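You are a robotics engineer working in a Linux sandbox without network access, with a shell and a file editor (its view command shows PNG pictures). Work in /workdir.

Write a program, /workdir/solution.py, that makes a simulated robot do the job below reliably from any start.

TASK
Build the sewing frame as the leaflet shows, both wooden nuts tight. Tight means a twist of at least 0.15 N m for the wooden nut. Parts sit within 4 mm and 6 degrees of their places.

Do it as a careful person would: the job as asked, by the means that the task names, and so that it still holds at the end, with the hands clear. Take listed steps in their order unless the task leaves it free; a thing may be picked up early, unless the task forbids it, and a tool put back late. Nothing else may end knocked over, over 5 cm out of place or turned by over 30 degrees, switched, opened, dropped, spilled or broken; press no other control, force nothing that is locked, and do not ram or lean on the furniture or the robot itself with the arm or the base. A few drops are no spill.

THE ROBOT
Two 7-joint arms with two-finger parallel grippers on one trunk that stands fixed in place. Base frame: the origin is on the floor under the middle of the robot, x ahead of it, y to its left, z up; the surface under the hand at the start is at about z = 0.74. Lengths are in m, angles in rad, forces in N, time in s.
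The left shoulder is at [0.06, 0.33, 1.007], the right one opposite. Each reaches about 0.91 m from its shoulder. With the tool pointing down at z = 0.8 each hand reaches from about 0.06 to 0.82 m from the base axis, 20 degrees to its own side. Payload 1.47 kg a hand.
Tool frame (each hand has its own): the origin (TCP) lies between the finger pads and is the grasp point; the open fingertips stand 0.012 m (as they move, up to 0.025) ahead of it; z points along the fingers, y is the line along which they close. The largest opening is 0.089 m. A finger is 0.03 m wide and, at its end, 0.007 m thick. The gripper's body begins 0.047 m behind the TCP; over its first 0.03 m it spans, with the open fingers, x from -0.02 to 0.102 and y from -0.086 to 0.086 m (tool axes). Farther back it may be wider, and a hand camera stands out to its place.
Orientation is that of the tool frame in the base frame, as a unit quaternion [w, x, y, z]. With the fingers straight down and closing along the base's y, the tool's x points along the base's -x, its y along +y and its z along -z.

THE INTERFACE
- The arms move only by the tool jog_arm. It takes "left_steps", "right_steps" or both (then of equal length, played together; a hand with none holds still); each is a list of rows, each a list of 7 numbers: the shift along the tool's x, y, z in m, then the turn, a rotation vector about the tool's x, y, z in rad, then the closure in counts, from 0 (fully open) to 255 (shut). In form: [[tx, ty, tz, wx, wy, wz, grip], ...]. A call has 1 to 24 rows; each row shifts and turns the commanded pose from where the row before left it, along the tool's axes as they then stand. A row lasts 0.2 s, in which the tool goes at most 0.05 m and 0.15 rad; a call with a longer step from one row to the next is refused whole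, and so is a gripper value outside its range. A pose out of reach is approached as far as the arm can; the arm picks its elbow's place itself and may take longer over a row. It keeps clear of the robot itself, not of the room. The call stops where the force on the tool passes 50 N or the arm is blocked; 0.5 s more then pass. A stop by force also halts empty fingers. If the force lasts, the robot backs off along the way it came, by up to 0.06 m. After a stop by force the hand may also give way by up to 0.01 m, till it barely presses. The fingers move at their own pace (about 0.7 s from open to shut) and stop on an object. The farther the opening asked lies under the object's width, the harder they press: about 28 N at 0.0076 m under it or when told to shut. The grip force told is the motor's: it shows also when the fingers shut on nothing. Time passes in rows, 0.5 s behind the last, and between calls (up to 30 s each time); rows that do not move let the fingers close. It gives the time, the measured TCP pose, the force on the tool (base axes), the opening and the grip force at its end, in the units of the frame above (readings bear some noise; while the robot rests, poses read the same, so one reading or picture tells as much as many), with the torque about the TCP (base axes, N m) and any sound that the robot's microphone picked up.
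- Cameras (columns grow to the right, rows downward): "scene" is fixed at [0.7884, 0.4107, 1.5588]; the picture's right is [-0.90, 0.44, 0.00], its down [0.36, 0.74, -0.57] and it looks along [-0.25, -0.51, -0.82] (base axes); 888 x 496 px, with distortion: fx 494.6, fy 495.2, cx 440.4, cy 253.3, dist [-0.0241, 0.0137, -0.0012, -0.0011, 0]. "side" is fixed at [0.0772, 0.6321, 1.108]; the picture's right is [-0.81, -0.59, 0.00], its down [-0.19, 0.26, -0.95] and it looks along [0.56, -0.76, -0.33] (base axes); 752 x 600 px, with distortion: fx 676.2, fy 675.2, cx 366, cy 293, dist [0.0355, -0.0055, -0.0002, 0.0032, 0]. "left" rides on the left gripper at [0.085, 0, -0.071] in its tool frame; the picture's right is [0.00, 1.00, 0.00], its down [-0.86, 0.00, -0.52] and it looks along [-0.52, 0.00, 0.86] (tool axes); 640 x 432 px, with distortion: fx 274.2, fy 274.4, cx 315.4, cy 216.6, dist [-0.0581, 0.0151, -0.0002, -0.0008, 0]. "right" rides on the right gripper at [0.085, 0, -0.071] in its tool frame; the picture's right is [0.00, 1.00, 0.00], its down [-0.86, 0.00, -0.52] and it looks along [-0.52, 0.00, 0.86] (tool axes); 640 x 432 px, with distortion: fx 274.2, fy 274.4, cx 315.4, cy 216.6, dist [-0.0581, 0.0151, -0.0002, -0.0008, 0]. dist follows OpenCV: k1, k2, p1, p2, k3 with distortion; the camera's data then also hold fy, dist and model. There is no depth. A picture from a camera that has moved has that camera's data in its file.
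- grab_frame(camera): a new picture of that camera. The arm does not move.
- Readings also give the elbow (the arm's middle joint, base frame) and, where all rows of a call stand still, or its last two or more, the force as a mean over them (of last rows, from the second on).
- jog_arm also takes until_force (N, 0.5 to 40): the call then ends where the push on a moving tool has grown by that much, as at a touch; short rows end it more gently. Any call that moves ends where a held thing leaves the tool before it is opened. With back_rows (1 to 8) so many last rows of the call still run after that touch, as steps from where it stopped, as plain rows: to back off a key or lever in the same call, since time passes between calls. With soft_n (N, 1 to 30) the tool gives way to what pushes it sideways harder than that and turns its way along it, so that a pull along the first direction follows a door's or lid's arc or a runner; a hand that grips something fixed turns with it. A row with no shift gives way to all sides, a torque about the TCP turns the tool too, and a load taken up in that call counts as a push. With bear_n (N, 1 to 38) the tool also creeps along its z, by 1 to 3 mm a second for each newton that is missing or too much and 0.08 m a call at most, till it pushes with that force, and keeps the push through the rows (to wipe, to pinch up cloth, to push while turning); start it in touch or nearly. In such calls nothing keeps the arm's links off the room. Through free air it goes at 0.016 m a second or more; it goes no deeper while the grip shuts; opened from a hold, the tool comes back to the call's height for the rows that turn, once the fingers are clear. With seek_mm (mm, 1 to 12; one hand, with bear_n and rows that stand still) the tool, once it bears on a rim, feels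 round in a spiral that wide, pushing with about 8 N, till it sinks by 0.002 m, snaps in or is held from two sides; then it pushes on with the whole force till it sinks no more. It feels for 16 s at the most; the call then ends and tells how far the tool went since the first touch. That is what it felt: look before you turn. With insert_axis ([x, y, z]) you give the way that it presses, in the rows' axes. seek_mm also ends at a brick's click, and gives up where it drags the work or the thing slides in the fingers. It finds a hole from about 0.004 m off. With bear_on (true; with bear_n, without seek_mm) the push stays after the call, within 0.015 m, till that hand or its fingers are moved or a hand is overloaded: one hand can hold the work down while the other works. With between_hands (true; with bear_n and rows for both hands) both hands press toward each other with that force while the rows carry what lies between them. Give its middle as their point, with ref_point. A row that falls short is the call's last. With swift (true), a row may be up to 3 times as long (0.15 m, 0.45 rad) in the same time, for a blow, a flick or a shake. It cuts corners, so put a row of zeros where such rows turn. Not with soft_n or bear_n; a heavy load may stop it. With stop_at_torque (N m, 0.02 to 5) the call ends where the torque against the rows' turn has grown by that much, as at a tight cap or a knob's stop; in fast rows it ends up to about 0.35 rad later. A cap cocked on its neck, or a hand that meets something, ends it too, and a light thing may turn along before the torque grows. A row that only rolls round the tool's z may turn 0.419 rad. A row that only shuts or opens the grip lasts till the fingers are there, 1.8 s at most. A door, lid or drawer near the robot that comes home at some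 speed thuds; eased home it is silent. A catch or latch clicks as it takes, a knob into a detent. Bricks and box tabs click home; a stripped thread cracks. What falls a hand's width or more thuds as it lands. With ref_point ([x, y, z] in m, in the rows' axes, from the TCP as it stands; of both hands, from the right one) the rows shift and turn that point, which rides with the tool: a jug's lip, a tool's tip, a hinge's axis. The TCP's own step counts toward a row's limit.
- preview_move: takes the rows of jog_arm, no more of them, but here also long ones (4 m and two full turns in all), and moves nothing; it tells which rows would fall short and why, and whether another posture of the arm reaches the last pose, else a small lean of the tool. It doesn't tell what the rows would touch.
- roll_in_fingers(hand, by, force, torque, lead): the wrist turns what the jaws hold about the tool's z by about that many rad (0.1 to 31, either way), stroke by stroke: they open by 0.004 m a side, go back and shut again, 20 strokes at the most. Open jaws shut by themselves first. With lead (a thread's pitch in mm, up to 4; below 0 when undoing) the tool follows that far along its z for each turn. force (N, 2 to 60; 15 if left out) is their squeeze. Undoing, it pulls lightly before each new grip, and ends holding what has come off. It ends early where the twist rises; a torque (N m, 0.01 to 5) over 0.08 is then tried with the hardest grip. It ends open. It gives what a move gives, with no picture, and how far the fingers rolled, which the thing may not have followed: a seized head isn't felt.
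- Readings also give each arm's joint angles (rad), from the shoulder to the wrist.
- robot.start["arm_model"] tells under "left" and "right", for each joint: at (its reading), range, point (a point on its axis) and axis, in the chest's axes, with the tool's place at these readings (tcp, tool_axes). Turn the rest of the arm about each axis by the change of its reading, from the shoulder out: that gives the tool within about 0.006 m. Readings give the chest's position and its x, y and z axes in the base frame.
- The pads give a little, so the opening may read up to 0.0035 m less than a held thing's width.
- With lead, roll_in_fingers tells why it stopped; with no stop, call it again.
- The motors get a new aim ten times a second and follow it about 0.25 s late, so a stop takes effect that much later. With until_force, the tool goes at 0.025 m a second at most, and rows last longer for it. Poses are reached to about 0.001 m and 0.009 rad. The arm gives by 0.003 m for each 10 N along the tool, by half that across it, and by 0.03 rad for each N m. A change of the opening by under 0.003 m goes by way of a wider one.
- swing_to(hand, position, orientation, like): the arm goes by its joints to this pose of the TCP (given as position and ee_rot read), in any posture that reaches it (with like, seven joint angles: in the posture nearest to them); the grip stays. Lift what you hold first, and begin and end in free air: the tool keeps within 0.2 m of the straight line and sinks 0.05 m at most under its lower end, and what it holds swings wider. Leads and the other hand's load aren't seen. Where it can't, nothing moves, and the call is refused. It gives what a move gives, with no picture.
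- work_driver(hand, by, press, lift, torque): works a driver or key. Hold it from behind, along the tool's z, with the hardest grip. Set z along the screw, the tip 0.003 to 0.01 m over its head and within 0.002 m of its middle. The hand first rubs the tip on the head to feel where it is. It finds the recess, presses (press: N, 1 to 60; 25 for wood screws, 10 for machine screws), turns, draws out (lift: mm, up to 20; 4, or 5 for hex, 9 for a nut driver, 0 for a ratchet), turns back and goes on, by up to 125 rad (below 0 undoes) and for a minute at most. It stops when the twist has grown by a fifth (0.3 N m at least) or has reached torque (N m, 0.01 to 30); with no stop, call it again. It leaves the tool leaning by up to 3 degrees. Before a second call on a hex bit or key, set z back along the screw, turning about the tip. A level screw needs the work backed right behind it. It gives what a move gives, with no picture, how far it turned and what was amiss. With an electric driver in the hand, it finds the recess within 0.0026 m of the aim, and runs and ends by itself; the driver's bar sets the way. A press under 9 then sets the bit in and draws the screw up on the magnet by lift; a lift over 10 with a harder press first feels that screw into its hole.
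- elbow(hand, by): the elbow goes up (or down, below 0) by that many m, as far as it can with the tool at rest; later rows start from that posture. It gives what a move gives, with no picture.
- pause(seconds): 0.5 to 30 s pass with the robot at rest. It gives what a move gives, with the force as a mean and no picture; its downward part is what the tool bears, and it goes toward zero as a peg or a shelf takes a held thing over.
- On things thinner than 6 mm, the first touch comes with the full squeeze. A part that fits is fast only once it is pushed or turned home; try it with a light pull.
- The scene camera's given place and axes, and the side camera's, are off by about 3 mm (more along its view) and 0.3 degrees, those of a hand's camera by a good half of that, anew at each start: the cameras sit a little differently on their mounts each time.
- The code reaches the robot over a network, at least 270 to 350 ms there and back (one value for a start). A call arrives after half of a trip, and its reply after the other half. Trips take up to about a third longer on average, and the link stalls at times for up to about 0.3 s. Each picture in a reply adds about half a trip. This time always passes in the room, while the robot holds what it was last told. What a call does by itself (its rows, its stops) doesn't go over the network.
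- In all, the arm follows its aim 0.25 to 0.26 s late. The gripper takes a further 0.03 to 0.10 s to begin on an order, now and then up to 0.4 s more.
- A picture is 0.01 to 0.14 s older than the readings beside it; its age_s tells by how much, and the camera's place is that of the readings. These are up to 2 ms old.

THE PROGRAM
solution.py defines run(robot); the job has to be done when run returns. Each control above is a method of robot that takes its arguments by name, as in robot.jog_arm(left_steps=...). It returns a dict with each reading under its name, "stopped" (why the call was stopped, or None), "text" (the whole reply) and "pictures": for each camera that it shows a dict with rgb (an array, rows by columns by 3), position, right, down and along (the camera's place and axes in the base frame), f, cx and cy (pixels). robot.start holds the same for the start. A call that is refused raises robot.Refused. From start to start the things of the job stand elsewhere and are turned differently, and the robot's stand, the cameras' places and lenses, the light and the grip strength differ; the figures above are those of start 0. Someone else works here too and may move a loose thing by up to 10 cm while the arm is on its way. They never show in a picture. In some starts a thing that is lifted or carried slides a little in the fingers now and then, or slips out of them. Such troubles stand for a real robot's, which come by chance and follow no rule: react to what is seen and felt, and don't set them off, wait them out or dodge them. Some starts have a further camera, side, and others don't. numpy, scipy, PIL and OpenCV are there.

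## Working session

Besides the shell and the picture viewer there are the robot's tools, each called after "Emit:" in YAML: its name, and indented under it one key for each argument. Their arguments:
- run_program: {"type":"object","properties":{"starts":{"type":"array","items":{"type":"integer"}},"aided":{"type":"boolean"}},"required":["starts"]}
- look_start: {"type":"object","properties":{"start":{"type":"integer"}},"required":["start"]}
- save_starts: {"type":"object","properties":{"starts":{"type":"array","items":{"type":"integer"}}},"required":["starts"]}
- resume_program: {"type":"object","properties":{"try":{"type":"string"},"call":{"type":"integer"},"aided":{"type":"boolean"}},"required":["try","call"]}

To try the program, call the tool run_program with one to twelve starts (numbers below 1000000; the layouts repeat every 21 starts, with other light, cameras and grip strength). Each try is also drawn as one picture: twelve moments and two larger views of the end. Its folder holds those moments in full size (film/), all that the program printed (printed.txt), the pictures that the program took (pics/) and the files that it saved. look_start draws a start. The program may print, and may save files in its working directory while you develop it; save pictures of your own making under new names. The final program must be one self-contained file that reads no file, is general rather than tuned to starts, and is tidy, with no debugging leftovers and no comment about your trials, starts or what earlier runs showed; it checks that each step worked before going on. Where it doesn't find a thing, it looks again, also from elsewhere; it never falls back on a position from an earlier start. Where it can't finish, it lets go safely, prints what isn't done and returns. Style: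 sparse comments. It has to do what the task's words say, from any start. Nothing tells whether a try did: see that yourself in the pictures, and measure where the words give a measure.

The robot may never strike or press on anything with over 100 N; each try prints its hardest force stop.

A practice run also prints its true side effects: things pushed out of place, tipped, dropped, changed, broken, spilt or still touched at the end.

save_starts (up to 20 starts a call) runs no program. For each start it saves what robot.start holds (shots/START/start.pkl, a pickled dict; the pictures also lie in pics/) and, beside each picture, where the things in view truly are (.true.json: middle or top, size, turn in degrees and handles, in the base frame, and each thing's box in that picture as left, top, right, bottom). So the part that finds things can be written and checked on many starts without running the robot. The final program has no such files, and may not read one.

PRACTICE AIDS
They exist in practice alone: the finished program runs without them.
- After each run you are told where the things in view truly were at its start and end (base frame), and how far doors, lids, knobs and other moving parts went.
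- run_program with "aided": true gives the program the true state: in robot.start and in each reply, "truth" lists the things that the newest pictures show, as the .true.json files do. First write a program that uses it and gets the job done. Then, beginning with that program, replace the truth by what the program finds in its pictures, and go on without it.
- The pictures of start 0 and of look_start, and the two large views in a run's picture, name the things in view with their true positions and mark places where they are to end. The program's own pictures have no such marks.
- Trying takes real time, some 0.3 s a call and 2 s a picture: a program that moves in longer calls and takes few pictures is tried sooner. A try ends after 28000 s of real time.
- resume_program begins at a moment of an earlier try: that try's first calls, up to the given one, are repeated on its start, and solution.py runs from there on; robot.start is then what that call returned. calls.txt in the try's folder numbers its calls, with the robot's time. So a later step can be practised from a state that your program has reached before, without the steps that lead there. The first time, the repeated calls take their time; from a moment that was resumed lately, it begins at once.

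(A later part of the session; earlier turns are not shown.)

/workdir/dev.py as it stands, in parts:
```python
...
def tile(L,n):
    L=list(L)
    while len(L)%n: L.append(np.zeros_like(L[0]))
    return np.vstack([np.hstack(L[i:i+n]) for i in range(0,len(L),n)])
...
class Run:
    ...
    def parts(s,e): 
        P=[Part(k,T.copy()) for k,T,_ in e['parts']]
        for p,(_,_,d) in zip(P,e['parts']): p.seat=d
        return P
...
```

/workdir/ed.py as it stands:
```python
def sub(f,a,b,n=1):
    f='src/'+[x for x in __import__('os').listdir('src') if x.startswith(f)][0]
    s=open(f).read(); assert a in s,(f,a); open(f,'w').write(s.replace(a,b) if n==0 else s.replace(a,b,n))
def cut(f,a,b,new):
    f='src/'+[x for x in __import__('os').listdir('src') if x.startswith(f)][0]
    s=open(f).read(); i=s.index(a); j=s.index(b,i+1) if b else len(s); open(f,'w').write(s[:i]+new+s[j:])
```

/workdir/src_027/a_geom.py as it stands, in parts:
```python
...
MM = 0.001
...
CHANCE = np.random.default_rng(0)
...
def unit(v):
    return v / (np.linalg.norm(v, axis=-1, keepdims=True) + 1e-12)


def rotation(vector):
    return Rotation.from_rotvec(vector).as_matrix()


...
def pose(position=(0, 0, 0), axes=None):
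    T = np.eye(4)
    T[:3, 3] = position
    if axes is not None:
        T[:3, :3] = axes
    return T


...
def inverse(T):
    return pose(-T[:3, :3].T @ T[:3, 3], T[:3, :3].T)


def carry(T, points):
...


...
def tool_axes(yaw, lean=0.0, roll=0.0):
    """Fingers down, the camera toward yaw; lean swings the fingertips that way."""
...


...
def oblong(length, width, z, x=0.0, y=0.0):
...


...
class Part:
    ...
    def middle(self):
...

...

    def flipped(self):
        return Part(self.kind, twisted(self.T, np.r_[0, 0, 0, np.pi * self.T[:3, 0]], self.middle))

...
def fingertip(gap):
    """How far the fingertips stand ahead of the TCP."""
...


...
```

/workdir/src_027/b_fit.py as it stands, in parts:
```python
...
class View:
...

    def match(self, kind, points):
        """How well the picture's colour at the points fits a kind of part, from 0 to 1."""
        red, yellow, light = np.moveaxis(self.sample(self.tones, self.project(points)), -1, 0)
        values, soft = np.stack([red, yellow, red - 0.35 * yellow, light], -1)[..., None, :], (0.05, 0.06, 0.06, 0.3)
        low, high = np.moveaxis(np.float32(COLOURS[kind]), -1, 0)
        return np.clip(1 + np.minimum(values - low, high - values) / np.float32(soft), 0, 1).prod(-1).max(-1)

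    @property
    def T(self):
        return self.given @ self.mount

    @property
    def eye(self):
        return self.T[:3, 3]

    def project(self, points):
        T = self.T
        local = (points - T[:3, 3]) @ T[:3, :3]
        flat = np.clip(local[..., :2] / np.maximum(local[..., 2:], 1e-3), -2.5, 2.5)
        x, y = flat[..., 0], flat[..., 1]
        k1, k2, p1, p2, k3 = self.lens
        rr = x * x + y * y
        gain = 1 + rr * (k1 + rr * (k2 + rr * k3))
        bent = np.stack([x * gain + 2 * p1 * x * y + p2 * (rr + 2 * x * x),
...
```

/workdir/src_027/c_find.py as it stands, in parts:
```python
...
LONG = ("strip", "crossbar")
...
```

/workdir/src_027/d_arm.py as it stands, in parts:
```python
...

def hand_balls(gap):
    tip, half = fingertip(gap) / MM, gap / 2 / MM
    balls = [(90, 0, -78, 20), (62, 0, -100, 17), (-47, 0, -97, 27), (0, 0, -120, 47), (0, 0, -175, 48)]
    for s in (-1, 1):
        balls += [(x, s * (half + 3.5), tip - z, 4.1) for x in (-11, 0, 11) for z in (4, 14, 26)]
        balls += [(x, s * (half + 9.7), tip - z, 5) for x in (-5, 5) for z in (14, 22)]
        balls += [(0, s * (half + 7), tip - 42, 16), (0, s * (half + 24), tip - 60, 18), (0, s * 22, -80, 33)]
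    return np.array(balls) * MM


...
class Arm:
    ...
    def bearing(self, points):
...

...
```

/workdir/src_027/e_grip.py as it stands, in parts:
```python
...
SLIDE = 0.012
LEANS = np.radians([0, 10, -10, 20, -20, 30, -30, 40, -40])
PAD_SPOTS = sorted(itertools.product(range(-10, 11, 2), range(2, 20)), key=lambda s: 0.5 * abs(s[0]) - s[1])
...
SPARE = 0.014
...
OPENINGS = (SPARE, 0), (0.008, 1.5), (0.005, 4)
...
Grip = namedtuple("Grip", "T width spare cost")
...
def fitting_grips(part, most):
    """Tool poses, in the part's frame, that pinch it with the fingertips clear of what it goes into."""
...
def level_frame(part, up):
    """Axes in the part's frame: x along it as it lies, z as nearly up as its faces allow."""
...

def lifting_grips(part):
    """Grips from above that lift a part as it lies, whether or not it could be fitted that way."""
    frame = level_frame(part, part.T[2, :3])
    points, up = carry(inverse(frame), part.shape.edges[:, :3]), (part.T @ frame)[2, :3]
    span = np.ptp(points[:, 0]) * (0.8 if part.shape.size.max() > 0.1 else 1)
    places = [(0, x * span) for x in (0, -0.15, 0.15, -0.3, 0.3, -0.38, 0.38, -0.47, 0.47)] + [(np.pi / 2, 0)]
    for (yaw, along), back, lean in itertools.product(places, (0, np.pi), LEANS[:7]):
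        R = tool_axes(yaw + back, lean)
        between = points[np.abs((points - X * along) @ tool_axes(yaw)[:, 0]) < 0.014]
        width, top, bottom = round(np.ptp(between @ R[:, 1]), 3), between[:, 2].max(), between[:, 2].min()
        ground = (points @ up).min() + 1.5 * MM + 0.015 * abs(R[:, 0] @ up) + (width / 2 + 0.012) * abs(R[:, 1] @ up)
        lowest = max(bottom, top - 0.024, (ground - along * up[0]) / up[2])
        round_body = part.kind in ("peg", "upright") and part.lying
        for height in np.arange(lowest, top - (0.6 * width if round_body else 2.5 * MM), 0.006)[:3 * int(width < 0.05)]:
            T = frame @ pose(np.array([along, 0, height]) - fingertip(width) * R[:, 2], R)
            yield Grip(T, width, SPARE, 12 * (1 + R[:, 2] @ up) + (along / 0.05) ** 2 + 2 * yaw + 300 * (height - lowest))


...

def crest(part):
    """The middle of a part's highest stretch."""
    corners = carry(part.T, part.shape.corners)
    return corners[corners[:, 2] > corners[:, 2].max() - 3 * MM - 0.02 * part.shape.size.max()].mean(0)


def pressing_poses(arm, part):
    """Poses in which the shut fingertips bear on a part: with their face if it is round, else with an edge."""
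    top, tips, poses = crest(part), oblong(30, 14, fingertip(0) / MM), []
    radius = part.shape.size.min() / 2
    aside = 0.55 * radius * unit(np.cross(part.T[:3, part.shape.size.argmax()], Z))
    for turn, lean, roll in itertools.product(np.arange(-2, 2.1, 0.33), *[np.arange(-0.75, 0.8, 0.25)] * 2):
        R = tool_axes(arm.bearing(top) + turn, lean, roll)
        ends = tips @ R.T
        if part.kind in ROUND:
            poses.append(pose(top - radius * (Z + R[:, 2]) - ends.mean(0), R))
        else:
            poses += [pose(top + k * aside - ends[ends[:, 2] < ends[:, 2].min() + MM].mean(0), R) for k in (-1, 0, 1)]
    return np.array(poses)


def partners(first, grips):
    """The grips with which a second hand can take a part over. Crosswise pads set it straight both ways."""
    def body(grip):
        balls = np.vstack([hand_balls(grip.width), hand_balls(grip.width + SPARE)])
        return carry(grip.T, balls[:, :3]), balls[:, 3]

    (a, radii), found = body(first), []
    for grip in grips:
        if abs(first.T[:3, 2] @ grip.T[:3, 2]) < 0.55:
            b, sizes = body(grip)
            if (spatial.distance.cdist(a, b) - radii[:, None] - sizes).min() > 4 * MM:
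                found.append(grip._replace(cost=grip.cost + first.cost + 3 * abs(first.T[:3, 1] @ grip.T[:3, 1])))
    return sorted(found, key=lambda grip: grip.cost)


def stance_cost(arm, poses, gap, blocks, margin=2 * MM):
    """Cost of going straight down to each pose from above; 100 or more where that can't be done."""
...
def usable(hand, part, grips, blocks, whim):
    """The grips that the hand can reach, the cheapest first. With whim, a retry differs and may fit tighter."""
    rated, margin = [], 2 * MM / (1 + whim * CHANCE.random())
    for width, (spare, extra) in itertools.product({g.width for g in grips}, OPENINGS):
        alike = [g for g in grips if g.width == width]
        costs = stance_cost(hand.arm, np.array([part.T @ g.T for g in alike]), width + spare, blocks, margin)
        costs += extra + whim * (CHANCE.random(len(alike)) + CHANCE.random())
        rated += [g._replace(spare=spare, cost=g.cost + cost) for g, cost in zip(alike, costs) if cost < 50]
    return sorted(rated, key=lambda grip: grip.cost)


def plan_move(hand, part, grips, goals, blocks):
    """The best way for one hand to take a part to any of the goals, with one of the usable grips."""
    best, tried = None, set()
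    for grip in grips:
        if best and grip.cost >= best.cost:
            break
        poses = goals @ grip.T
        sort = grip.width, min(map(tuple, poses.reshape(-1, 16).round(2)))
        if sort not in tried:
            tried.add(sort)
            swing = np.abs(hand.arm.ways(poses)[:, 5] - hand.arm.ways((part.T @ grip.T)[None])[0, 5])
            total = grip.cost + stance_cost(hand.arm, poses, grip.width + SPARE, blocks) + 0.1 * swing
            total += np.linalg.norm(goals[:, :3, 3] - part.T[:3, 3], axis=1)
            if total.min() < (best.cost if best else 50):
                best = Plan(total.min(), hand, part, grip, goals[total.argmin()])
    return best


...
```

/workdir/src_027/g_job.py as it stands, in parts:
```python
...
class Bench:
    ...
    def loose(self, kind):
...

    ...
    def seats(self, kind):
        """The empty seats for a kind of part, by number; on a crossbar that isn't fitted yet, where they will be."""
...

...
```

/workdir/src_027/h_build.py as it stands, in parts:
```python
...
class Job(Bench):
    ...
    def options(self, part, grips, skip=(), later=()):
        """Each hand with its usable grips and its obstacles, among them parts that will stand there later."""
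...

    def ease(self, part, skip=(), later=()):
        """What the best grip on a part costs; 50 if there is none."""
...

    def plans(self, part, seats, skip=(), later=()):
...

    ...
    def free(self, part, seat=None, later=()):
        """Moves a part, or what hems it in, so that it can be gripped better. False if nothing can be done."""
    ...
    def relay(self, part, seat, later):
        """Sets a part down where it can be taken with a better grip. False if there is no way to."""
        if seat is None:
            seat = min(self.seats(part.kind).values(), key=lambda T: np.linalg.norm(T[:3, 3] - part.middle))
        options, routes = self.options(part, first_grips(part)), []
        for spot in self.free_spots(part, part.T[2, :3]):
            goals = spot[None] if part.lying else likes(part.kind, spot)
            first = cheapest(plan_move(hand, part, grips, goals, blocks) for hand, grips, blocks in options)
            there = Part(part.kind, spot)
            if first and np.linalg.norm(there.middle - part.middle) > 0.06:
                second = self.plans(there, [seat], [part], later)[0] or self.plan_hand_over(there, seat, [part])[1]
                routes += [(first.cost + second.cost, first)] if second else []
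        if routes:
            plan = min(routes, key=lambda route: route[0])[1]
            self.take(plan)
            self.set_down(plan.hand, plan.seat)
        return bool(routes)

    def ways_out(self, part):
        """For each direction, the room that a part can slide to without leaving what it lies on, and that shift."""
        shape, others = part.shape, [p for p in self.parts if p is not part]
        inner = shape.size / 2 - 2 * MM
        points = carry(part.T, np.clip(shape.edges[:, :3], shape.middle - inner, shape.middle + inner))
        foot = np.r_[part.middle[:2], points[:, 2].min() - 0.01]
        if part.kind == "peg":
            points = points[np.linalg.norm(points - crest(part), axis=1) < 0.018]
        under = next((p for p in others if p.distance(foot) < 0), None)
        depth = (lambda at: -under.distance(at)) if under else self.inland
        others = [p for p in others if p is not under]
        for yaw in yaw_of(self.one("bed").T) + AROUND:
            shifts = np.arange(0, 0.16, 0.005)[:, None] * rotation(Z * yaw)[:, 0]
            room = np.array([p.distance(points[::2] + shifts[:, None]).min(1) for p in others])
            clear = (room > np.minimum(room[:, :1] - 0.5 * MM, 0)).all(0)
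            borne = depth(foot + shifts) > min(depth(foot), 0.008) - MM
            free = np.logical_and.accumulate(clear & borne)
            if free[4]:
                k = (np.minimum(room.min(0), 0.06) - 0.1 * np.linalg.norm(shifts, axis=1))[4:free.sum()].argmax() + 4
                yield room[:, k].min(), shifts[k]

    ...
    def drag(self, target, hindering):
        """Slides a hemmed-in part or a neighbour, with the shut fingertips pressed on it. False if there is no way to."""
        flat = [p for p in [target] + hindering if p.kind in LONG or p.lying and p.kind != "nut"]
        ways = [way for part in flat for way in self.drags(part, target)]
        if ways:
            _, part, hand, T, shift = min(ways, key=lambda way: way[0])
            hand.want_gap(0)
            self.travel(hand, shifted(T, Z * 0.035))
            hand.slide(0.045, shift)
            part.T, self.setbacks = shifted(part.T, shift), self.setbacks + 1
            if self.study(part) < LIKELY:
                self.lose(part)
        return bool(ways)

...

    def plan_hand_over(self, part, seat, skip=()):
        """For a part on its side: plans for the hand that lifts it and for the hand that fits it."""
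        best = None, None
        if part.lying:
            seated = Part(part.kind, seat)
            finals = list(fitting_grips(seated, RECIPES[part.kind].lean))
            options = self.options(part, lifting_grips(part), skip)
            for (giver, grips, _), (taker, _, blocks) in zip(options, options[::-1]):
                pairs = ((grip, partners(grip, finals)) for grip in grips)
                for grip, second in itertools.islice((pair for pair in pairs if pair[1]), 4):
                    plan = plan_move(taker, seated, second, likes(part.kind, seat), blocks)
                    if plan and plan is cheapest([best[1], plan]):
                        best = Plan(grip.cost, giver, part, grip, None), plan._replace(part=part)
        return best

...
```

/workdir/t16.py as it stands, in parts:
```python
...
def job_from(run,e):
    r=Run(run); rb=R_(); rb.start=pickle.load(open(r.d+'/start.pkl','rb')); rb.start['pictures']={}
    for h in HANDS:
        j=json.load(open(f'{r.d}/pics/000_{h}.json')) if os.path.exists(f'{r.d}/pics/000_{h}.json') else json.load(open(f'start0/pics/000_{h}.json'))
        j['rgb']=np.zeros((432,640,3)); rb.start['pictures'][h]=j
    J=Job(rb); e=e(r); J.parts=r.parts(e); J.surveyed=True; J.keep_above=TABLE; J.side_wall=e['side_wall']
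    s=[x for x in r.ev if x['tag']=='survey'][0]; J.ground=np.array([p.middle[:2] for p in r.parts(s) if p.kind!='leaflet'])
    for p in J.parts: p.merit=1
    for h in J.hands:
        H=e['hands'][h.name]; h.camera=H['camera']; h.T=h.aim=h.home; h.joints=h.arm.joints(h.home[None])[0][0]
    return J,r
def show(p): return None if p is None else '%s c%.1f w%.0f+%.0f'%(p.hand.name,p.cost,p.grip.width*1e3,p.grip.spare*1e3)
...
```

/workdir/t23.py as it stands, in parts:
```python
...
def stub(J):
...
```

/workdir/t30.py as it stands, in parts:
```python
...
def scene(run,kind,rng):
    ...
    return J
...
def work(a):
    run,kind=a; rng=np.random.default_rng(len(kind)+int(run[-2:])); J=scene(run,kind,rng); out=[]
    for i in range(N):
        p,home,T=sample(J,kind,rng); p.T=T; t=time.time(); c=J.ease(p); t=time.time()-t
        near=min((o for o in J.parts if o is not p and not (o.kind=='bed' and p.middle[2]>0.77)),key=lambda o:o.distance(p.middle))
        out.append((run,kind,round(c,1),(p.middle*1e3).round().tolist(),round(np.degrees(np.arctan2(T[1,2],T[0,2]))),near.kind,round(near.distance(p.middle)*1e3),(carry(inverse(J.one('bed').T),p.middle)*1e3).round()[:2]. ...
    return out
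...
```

```bash
cd /workdir; export OMP_NUM_THREADS=1 OPENBLAS_NUM_THREADS=1; time python t30.py peg,nut,key v | awk '{printf "%s%s", $0, (NR%2?" |":"\n")}'
```

```text
peg 47 / 168 on bed 22 / 34 time 0.21 |   63 [655.0, -15.0, 778.0] 92 key 51 [-4.0, 44.0]
   63 [775.0, -36.0, 748.0] 83 leaflet 25 [19.0, 164.0] |   63 [586.0, -184.0, 748.0] 168 bed 24 [164.0, -28.0]
   63 [546.0, -183.0, 748.0] 125 bed 22 [162.0, -68.0] |   63 [543.0, -187.0, 748.0] 81 peg block 26 [166.0, -71.0]
   63 [613.0, -174.0, 748.0] -5 bed 14 [154.0, -1.0] |   63 [601.0, -102.0, 778.0] -153 key 14 [82.0, -11.0]
   64 [724.0, -135.0, 748.0] -104 leaflet 22 [55.0, 91.0] |   64 [596.0, -228.0, 748.0] -16 bed 20 [160.0, -28.0]
   64 [623.0, -239.0, 748.0] -159 peg block 26 [169.0, -0.0] |   64 [680.0, -69.0, 778.0] -85 key 48 [-6.0, 41.0]
   64 [667.0, -32.0, 778.0] 74 key 31 [-42.0, 23.0] |   64 [618.0, -243.0, 748.0] 178 peg block 22 [173.0, -5.0]
   64 [649.0, -186.0, 778.0] 70 upright 25 [113.0, 21.0] |   65 [358.0, -170.0, 748.0] 170 bed 6 [144.0, -71.0]
   65 [617.0, -190.0, 748.0] 102 leaflet 13 [173.0, 187.0] |   67 [695.0, -170.0, 748.0] 75 bed 16 [123.0, 81.0]
   67 [652.0, -160.0, 778.0] 77 upright 38 [114.0, 37.0] |   67 [691.0, -33.0, 748.0] -90 bed 10 [-13.0, 75.0]
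   67 [637.0, -100.0, 778.0] -171 key 29 [54.0, 22.0] |   67 [664.0, -196.0, 748.0] -8 bed 10 [150.0, 49.0]
   68 [760.0, -109.0, 748.0] -80 peg 21 [21.0, 109.0] |   68 [657.0, 7.0, 778.0] -117 upright 19 [-96.0, 9.0]
   68 [814.0, -103.0, 748.0] 157 peg 16 [17.0, 163.0] |   68 [673.0, -106.0, 778.0] 26 key 29 [16.0, 22.0]
   69 [891.0, -233.0, 748.0] -32 leaflet 23 [149.0, 243.0] |   69 [892.0, -274.0, 748.0] -162 leaflet 25 [190.0, 244.0]
   69 [820.0, -203.0, 748.0] -55 leaflet 34 [121.0, 171.0] |   69 [595.0, -200.0, 778.0] 136 upright 17 [122.0, -54.0]
   69 [678.0, -172.0, 778.0] 30 upright 36 [92.0, 29.0] |   69 [671.0, -132.0, 778.0] -83 key 28 [53.0, 20.0]
   70 [574.0, -51.0, 778.0] 89 strip 9 [-26.0, -61.0] |   70 [643.0, -156.0, 778.0] -62 key 18 [78.0, 10.0]
   70 [675.0, -96.0, 778.0] -156 key 48 [17.0, 41.0] |   71 [630.0, -80.0, 778.0] -149 key 22 [-61.0, 14.0]
   73 [723.0, 48.0, 778.0] 81 key 27 [-69.0, 19.0] |   73 [810.0, 37.0, 748.0] -166 bed 41 [-55.0, 106.0]
   73 [829.0, 29.0, 748.0] -107 leaflet 52 [-47.0, 125.0] |   73 [805.0, 82.0, 748.0] -120 bed 37 [-100.0, 102.0]
   73 [597.0, -187.0, 748.0] 22 peg block 16 [162.0, -113.0] |   75 [699.0, -17.0, 778.0] 52 key 10 [-78.0, -11.0]
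   75 [676.0, -190.0, 778.0] -163 upright 10 [94.0, -37.0] |   75 [797.0, -130.0, 748.0] -73 bed 20 [36.0, 85.0]
   75 [846.0, -148.0, 748.0] 176 leaflet 44 [56.0, 134.0] |   83 [474.0, -172.0, 778.0] -69 upright 11 [113.0, -49.0]
   83 [527.0, -79.0, 778.0] -6 key 13 [21.0, 5.0] |   83 [522.0, -44.0, 778.0] -86 key 7 [-14.0, -0.0]
nut 23 / 168 on bed 12 / 30 time 0.16 |   63 [549.0, 77.0, 777.0] 0 strip 18 [-98.0, -60.0]
   65 [432.0, 63.0, 777.0] 0 key 18 [-86.0, 10.0] |   68 [676.0, 9.0, 777.0] 0 upright 32 [-98.0, 28.0]
   69 [688.0, 81.0, 747.0] 0 bed 20 [-160.0, 34.0] |   70 [555.0, 123.0, 747.0] 0 upright block 20 [-199.0, -85.0]
   70 [665.0, 47.0, 777.0] 0 upright 31 [-126.0, 27.0] |   71 [627.0, 32.0, 747.0] 0 upright block 22 [-173.0, 6.0]
   73 [734.0, 34.0, 777.0] 0 key 37 [-54.0, 30.0] |   73 [727.0, 105.0, 777.0] 0 upright 29 [-125.0, 25.0]
   73 [663.0, 250.0, 747.0] 0 nut 19 [-272.0, -35.0] |   75 [747.0, -22.0, 777.0] 0 key 45 [-72.0, 37.0]
   75 [874.0, -61.0, 747.0] 0 leaflet 23 [-31.0, 163.0] |   75 [861.0, -32.0, 747.0] 0 leaflet 34 [-60.0, 151.0]
   75 [762.0, 5.0, 777.0] 0 upright 54 [-99.0, 53.0] |   75 [804.0, -56.0, 747.0] 0 bed 28 [-38.0, 93.0]
   75 [859.0, -45.0, 747.0] 0 leaflet 35 [-47.0, 149.0] |   75 [835.0, -13.0, 747.0] 0 peg 51 [-80.0, 125.0]
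   75 [726.0, -100.0, 777.0] 0 key 22 [5.0, 14.0] |   75 [770.0, -45.0, 777.0] 0 peg 56 [-49.0, 60.0]
   75 [720.0, 16.0, 777.0] 0 upright 16 [-111.0, 11.0] |   75 [821.0, 0.0, 747.0] 0 bed 46 [-93.0, 111.0]
   79 [608.0, 87.0, 777.0] 0 upright 20 [-91.0, 6.0] |   79 [550.0, 154.0, 747.0] 0 bed 19 [-159.0, -51.0]
key 32 / 168 on bed 8 / 89 time 0.11 |   63 [538.0, -178.0, 742.0] -130 bed 17 [157.0, -76.0]
   63 [502.0, -187.0, 742.0] -31 crossbar 27 [165.0, -112.0] |   64 [563.0, -237.0, 742.0] 104 peg block 28 [172.0, -60.0]
   64 [725.0, -109.0, 742.0] 35 leaflet 18 [29.0, 88.0] |   64 [619.0, -72.0, 772.0] -109 strip 18 [3.0, -20.0]
   64 [550.0, -147.0, 742.0] 78 bed 17 [84.0, -82.0] |   65 [303.0, -152.0, 742.0] 18 peg 15 [125.0, -126.0]
   67 [595.0, -40.0, 772.0] -89 strip 16 [-6.0, -22.0] |   67 [518.0, -213.0, 742.0] -18 crossbar 17 [168.0, -97.0]
   67 [446.0, -204.0, 742.0] -52 peg 22 [160.0, -169.0] |   67 [543.0, -216.0, 742.0] -14 peg block 19 [171.0, -71.0]
   67 [534.0, -202.0, 742.0] -16 bed 17 [157.0, -80.0] |   68 [514.0, -268.0, 742.0] -143 peg block 23 [175.0, -141.0]
   69 [636.0, -17.0, 772.0] 71 strip 21 [-62.0, -17.0] |   69 [538.0, -237.0, 742.0] 173 peg block 17 [160.0, -110.0]
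   70 [547.0, -87.0, 742.0] 68 bed 22 [11.0, -87.0] |   70 [532.0, -98.0, 742.0] -76 crossbar 22 [22.0, -102.0]
   70 [531.0, -249.0, 742.0] -110 crossbar 21 [174.0, -99.0] |   71 [483.0, -278.0, 742.0] -101 peg 7 [144.0, -123.0]
   73 [737.0, 49.0, 773.0] 113 upright 68 [-69.0, 34.0] |   73 [752.0, -54.0, 772.0] 27 strip 83 [34.0, 45.0]
   73 [759.0, 53.0, 772.0] 170 peg 55 [-72.0, 56.0] |   73 [728.0, 21.0, 772.0] -173 strip 62 [-42.0, 24.0]
   73 [724.0, -11.0, 773.0] -27 strip 57 [-9.0, 19.0] |   73 [557.0, -167.0, 742.0] 98 crossbar 19 [142.0, -152.0]
   75 [572.0, -254.0, 742.0] -105 peg 26 [157.0, -142.0] |   79 [517.0, -180.0, 742.0] -50 crossbar 24 [174.0, -89.0]
   79 [537.0, -189.0, 742.0] 148 peg block 21 [184.0, -69.0] |   79 [524.0, -114.0, 742.0] 87 bed 16 [109.0, -81.0]
   83 [345.0, -301.0, 742.0] 9 peg block 30 [243.0, -177.0] |   83 [330.0, -181.0, 742.0] 61 peg 14 [123.0, -193.0]
   83 [369.0, -178.0, 742.0] -102 crossbar 28 [120.0, -154.0] |
real	0m23.929s
user	0m45.643s
sys	0m0.613s
```

```bash
cd /workdir; export OMP_NUM_THREADS=1 OPENBLAS_NUM_THREADS=1; cat > e32.py <<'E'
from ed import *
sub('e','LEANS = np.radians([0, 10, -10, 20, -20, 30, -30, 40, -40])','LEANS = np.radians([0, 10, -10, 20, -20, 30, -30, 40, -40, 50, -50])')
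cut('e','def lifting_grips(part):','def crest(part):','''def bite(points, facing):
    """Width and length of what the pads get of a part's points, given from between the fingertips."""
    x, y, z = points.T
    swept, firm = (np.abs(x) < 0.016) & (z < MM), (np.abs(x) < 0.013) & (z < -2 * MM) & facing
    if not firm.any():
        return 0, 0
    low, high = y[swept].min(), y[swept].max()
    sides = [x[firm & (np.abs(y - side) < 0.5 * MM)] for side in (low, high)]
    return round(high - low, 3), min(s.max(initial=-1) for s in sides) - max(s.min(initial=1) for s in sides)


def lifting_grips(part, leans=LEANS[:7], rolls=(0,)):
    """Grips from above that lift a part as it lies, whether or not it could be fitted that way."""
    frame = level_frame(part, part.T[2, :3])
    points, up = carry(inverse(frame), part.shape.edges[:, :3]), (part.T @ frame)[2, :3]
    normals = part.shape.edges[:, 6:12].reshape(-1, 2, 3) @ frame[:3, :3]
    span = np.ptp(points[:, 0]) * (0.8 if part.big else 1)
    places = [(0, X * x * span, roll) for x in (0, -0.15, 0.15, -0.3, 0.3, -0.38, 0.38, -0.47, 0.47) for roll in rolls]
    places += [(np.pi / 2, Y * y * MM, 0) for y in (0, -5, 5, -10, 10) if not part.big]
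    for (yaw, place, roll), lean in itertools.product(places, leans):
        R = rotation(X * roll) @ tool_axes(yaw, lean)
        near = points[np.abs((points - place) @ tool_axes(yaw)[:, 0]) < 0.014]
        dip = 0.015 * abs(R[:, 0] @ up) + (np.ptp(near @ R[:, 1]) / 2 + 0.012) * abs(R[:, 1] @ up)
        ground = (points @ up).min() + 1.5 * MM + dip
        lowest = max(near[:, 2].min(), near[:, 2].max() - 0.024, (ground - place @ up) / up[2])
        for lift in (0, 0.006, 0.012):
            tip = place + Z * (lowest + lift)
            width, length = bite((points - tip) @ R, np.abs(normals @ R[:, 1]).max(1) > 0.97)
            if length > 3 * MM:
                cost = 12 * (1 + R[:, 2] @ up) + place @ place / 0.05 ** 2 + 2 * yaw + 300 * lift + 0.015 / length
                for turned in (R, R * [-1, -1, 1]):
                    yield Grip(frame @ pose(tip - fingertip(width) * R[:, 2], turned), width, SPARE, cost)


def first_grips(part):
    """All the grips that get a part off its place, however awkward."""
    if not (part.lying or part.kind in LONG):
        return fitting_grips(part, 0.7 if part.big else 1)
    return lifting_grips(part, LEANS[:7] if part.big else LEANS, (0, -0.22, 0.22, -0.44, 0.44) if part.rolls else (0,))


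''')
sub('a','''    def flipped(self):''','''    @property
    def rolls(self):
        return self.lying and self.kind in ("peg", "upright")

    @property
    def big(self):
        return self.shape.size.max() > 0.1

    def flipped(self):''')
E
python e32.py; time python t30.py peg,nut,key,upright,strip
```

```text
peg 30 / 168 on bed 14 / 34 time 0.90
nut 23 / 168 on bed 12 / 30 time 0.20
key 16 / 168 on bed 0 / 89 time 0.22
upright 2 / 168 on bed 0 / 81 time 1.69
strip 2 / 168 on bed 0 / 74 time 0.39
real	2m30.824s
user	4m55.782s
sys	0m0.916s
```

```bash
cd /workdir; export OMP_NUM_THREADS=1 OPENBLAS_NUM_THREADS=1; sed -i 's/^        out.append((run,kind,round(c,1),/        if c>=50: pickle.dump((run,kind,J.parts.index(p),T),open(f"v\/case_{kind}_{run[-2:]}_{i}.pkl","wb"))\n&/' t30.py; rm -f v/case_*; python t30.py peg,key,nut >/dev/null; cat > t31.py <<'E'
from t30 import *
L=[]
for f in sorted(glob.glob(f'v/case_{sys.argv[1]}*')):
    run,kind,i,T=pickle.load(open(f,'rb')); J=scene(run,kind,None); p=J.parts[i]; p.T=T
    im=np.full((150,150,3),255,np.uint8); c=p.middle
    for q in sorted(J.parts,key=lambda q:q.middle[2]):
        for a,b in (q.shape.solids if q.kind!='leaflet' else [(oblong(420,2,0,0,-95),oblong(420,2,0,0,-95))]):
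            u=(carry(q.T,np.vstack([a,b]))-c)[:,:2]*800
            cv2.polylines(im,[cv2.convexHull(np.int32(np.c_[75-u[:,1],75-u[:,0]]))],True,(0,0,255) if q is p else (255,0,0) if q.middle[2]>0.85 else (0,0,0),1)
    cv2.putText(im,'%s x%.2f'%(f[7+len(kind):-4],c[0]),(2,12),0,0.4,(0,128,0)); im[-1]=im[:,-1]=128; L.append(im)
cv2.imwrite('v/a.png',tile(L,8))
E
python t31.py peg
```

```text
(no output)
```

View /workdir/v/a.png

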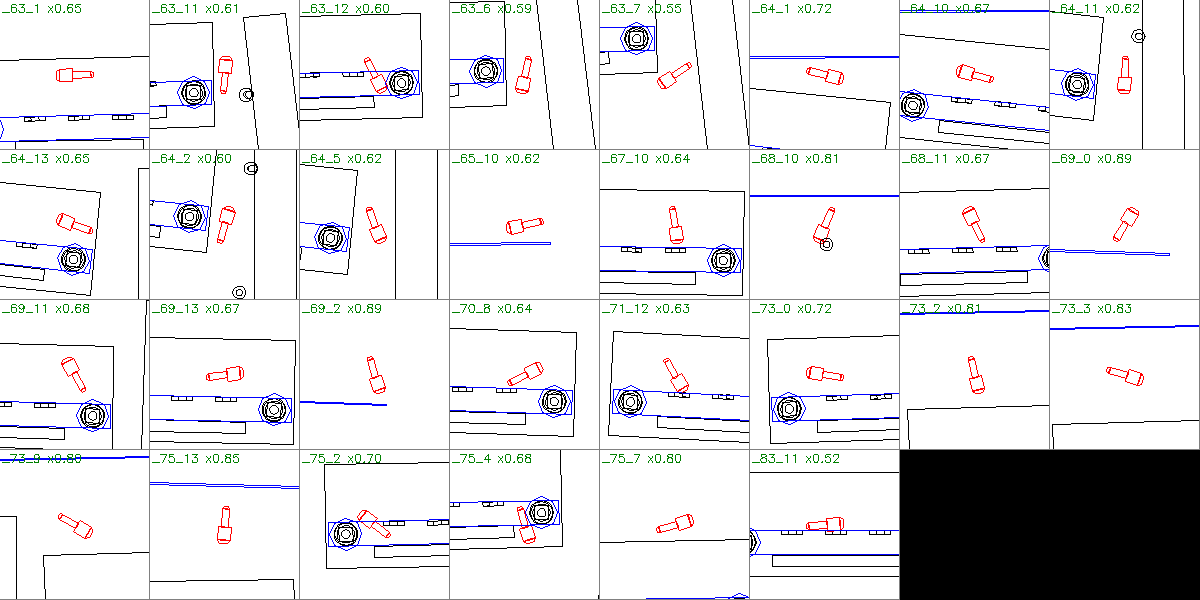

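```bash
cd /workdir; export OMP_NUM_THREADS=1 OPENBLAS_NUM_THREADS=1; sed -i "s/J.ground=np.array(\[p.middle\[:2\] for p in r.parts(s) if p.kind!='leaflet'\])/J.ground=np.vstack([[p.middle for p in r.parts(s) if p.kind!='leaflet'],carry(r.parts(s)[0].T,SHAPES['bed'].corners)])[:,:2]/" t16.py; cat > t29.py <<'E'
from t24 import *
for run,kind in (('026_start67','peg'),('026_start73','upright'),('026_start69','peg')):
    J,r=job_from(run,lambda r:[e for e in r.ev if e['tag']=='relay'][0]); stub(J)
    for p in J.loose(kind):
      if p.lying:
        t=time.time(); print(run,p.middle.round(3),J.ease(p),len(list(first_grips(p))),len(list(lifting_grips(p))),show(J.plan_hand_over(p,list(J.seats(kind).values())[0])[1]),time.time()-t); t=time.time(); print(J.free(p),time.time()-t)
E
python t29.py; python t16.py
```

```text
026_start67 [ 0.622 -0.311  0.749] 6.847415804594867 246 158 None 1.4232888221740723
   TAKE peg [ 622. -311.  749.] right c7.4 w16+8
   SET [ 438. -128.  748.]
True 18.205925226211548
026_start73 [0.81  0.315 0.755] 1.300205913925973 490 182 None 1.5620183944702148
   TAKE upright [810. 315. 755.] left c1.9 w22+14
   SET [647. 164. 755.]
True 5.059168338775635
right c9.2 w30+5 0.06618976593017578
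019_start3 strip 6 ['right c2.1 w14+14 M0.84', 'right c4.6 w14+14 M0.85'] 0.9s
019_start3 upright 2 [None] 0.4s
019_start3 key 26 [None, None, None, None, None, None] 0.7s
019_start3 peg 26 ['right c1.7 w16+14 M0.90', 'right c2.2 w16+14 M0.90', 'left c2.6 w16+14 M0.96', 'right c2.5 w16+14 M0.90', 'right c5.3 w16+14 M0.90', 'right c2.7 w16+14 M0.90'] 5.1s
019_start4 strip 26 ['left c1.5 w14+14 M0.84', 'left c2.4 w14+14 M0.84', 'right c4.7 w14+14 M0.83', 'left c1.4 w14+14 M0.91', 'left c5.1 w14+14 M0.85', 'left c1.6 w14+14 M0.84'] 2.2s
019_start4 upright 12 ['left c1.7 w11+14 M0.86', 'left c1.6 w11+14 M0.86', 'left c2.2 w11+14 M0.86'] 1.5s
019_start4 key 26 ['left c2.1 w5+14 M0.90', 'left c1.6 w5+14 M0.90', None, 'left c3.9 w5+14 M0.83', 'left c3.0 w5+14 M0.90', None] 1.3s
019_start4 peg 26 ['right c1.2 w16+14 M0.91', 'left c1.2 w16+14 M0.84', 'left c1.5 w16+14 M0.84', 'left c1.1 w16+14 M0.84', 'left c1.5 w16+14 M0.84', 'left c2.1 w16+14 M0.84'] 3.0s
019_start8 strip 15 ['left c2.2 w14+14 M0.83', 'left c3.6 w14+14 M0.83', 'left c2.2 w14+14 M0.83'] 1.2s
019_start8 upright 11 ['left c1.5 w11+14 M0.86', 'left c3.1 w11+14 M0.85', 'left c8.0 w11+14 M0.87'] 1.5s
019_start8 key 26 ['left c3.0 w5+14 M0.85', 'left c3.3 w5+14 M0.85', 'left c4.3 w5+14 M0.83', 'left c2.4 w5+14 M0.85', 'left c2.0 w5+14 M0.85', 'right c9.9 w5+14 M0.84'] 1.5s
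019_start8 peg 26 ['left c1.6 w16+14 M0.84', 'left c1.3 w16+14 M0.84', 'left c1.5 w16+14 M0.84', 'right c1.2 w16+14 M0.90', 'left c4.5 w16+14 M0.96', 'left c1.5 w16+14 M0.84'] 3.4s
```

```bash
cd /workdir; export OMP_NUM_THREADS=1 OPENBLAS_NUM_THREADS=1; cat > e33.py <<'E'
from ed import *
sub('d','def hand_balls(gap):','@functools.lru_cache(64)\ndef hand_balls(gap):')
cut('e','def crest(part):','def partners(','''def pressing_poses(arm, part):
    """Poses in which an edge of the shut fingertips bears on the top of a flat part."""
    corners = carry(part.T, part.shape.corners)
    top = corners[corners[:, 2] > corners[:, 2].max() - 3 * MM - 0.02 * part.shape.size.max()].mean(0)
    aside = 0.27 * part.shape.size.min() * unit(np.cross(part.T[:3, part.shape.size.argmax()], Z))
    tips, poses = oblong(30, 14, fingertip(0) / MM), []
    for turn, lean, roll in itertools.product(np.arange(-2, 2.1, 0.33), *[np.arange(-0.75, 0.8, 0.25)] * 2):
        R = tool_axes(arm.bearing(top) + turn, lean, roll)
        ends = tips @ R.T
        poses += [pose(top + k * aside - ends[ends[:, 2] < ends[:, 2].min() + MM].mean(0), R) for k in (-1, 0, 1)]
    return np.array(poses)


''')
cut('e','    rated, margin = [], 2 * MM','def plan_move(','''    rated, margin = [], 2 * MM / (1 + whim * CHANCE.random())
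    for width in {grip.width for grip in grips}:
        same = [grip for grip in grips if grip.width == width]
        poses = np.array([part.T @ grip.T for grip in same])
        costs = np.array([stance_cost(hand.arm, poses, width + spare, blocks, margin) + extra + whim * CHANCE.random()
                          for spare, extra in OPENINGS]) + whim * CHANCE.random(len(same))
        rated += [grip._replace(spare=OPENINGS[cost.argmin()][0], cost=grip.cost + cost.min())
                  for grip, cost in zip(same, costs.T) if cost.min() < 50]
    return sorted(rated, key=lambda grip: grip.cost)


''')
sub('h','''        if part.kind == "peg":
            points = points[np.linalg.norm(points - crest(part), axis=1) < 0.018]
''','')
sub('h','if p.kind in LONG or p.lying and p.kind != "nut"]','if p.kind in LONG or p.kind == "key" and p.lying]')
sub('h','def plan_hand_over(self, part, seat, skip=()):','def plan_hand_over(self, part, seat, lifts=first_grips, skip=()):')
sub('h','options = self.options(part, lifting_grips(part), skip)','options = self.options(part, lifts(part), skip)')
sub('h','if pair[1]), 4):','if pair[1]), 6):')
sub('h','''                second = self.plans(there, [seat], [part], later)[0] or self.plan_hand_over(there, seat, [part])[1]
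''','''                second = (self.plans(there, [seat], [part], later)[0]
                          or self.plan_hand_over(there, seat, lifting_grips, [part])[1])
''')
E
python e33.py; python t29.py; python t31.py nut; cp v/a.png v/b.png; python t31.py key; python -c "
import cv2,numpy as np; cv2.imwrite('v/a.png',np.vstack([cv2.imread('v/b.png'),cv2.imread('v/a.png')]))"
```

```text
026_start67 [ 0.622 -0.311  0.749] 6.847415804594867 246 158 None 1.2428357601165771
   TAKE peg [ 622. -311.  749.] right c7.4 w16+8
   SET [ 438. -128.  748.]
True 19.32360529899597
026_start73 [0.81  0.315 0.755] 1.300205913925973 490 182 right c2.9 w11+14 2.7710938453674316
   TAKE upright [810. 315. 755.] left c1.9 w22+14
   SET [647. 164. 755.]
True 5.679891109466553
```

View /workdir/v/a.png

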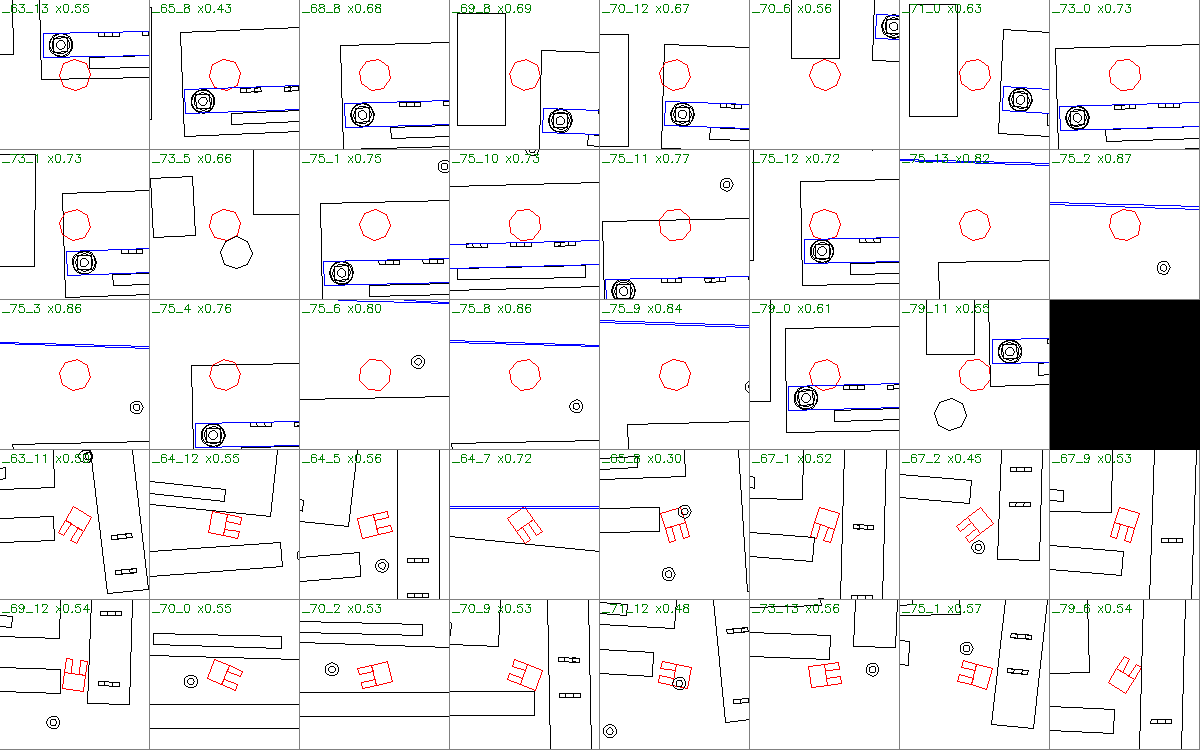

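```bash
cd /workdir; ls; cat mk.sh mkd.sh; wc -l src/*.py; diff <(cat solution.py) final_027.py && echo same
```

```text
dev.py
e23.py
e25.py
e26.py
e27.py
e28.py
e29.py
e30.py
e31.py
e32.py
e33.py
ed.py
exp.py
exp1.py
exp2.py
exp3.py
exp4.py
final_027.py
forces.py
geo.py
lg.sh
lib0.py
mk.sh
mkd.sh
mv.py
pics
rs.py
runs
shots
solution.py
src
src_018
src_019
src_021
src_022
src_023
src_025
src_026
src_027
start0
t1.py
t10.py
t11.py
t12.py
t13.py
t14.py
t15.py
t16.py
t17.py
t18.py
t19.py
t2.py
t20.py
t21.py
t22.py
t23.py
t24.py
t25.py
t26.py
t27.py
t28.py
t29.py
t3.py
t30.py
t31.py
t4.py
t5.py
t6.py
t7.py
t8.py
t9.py
tr.py
v
x_drop.py
x_ins.py
#!/bin/bash
# mk.sh: development build; mk.sh final: the clean file
cd /workdir
if [ "$1" = final ]; then cat src/[a-y]_*.py > solution.py; else cat src/[a-z]_*.py > solution.py; fi
python -c "import ast;ast.parse(open('solution.py').read())"
#!/bin/bash
# mkd.sh COUNT AT starts... : dev build with forced drops on these (saved) starts; none = all
cd /workdir; ./mk.sh; c=$1; at=$2; shift 2
python - "$c" "$at" "$@" >> solution.py <<'P'
import sys,pickle
keys=[tuple(pickle.load(open(f'shots/{s}/start.pkl','rb'))['left_position']) for s in sys.argv[3:]]
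print(f'\nDROP_COUNT={sys.argv[1]}; DROP_AT={sys.argv[2]}; DROP_KEYS={keys}')
print(open('x_drop.py').read())
P
   225 src/a_geom.py
   241 src/b_fit.py
   179 src/c_find.py
   187 src/d_arm.py
   177 src/e_grip.py
   193 src/f_hand.py
   377 src/g_job.py
   468 src/h_build.py
    98 src/z_dev.py
  2145 total
same
```

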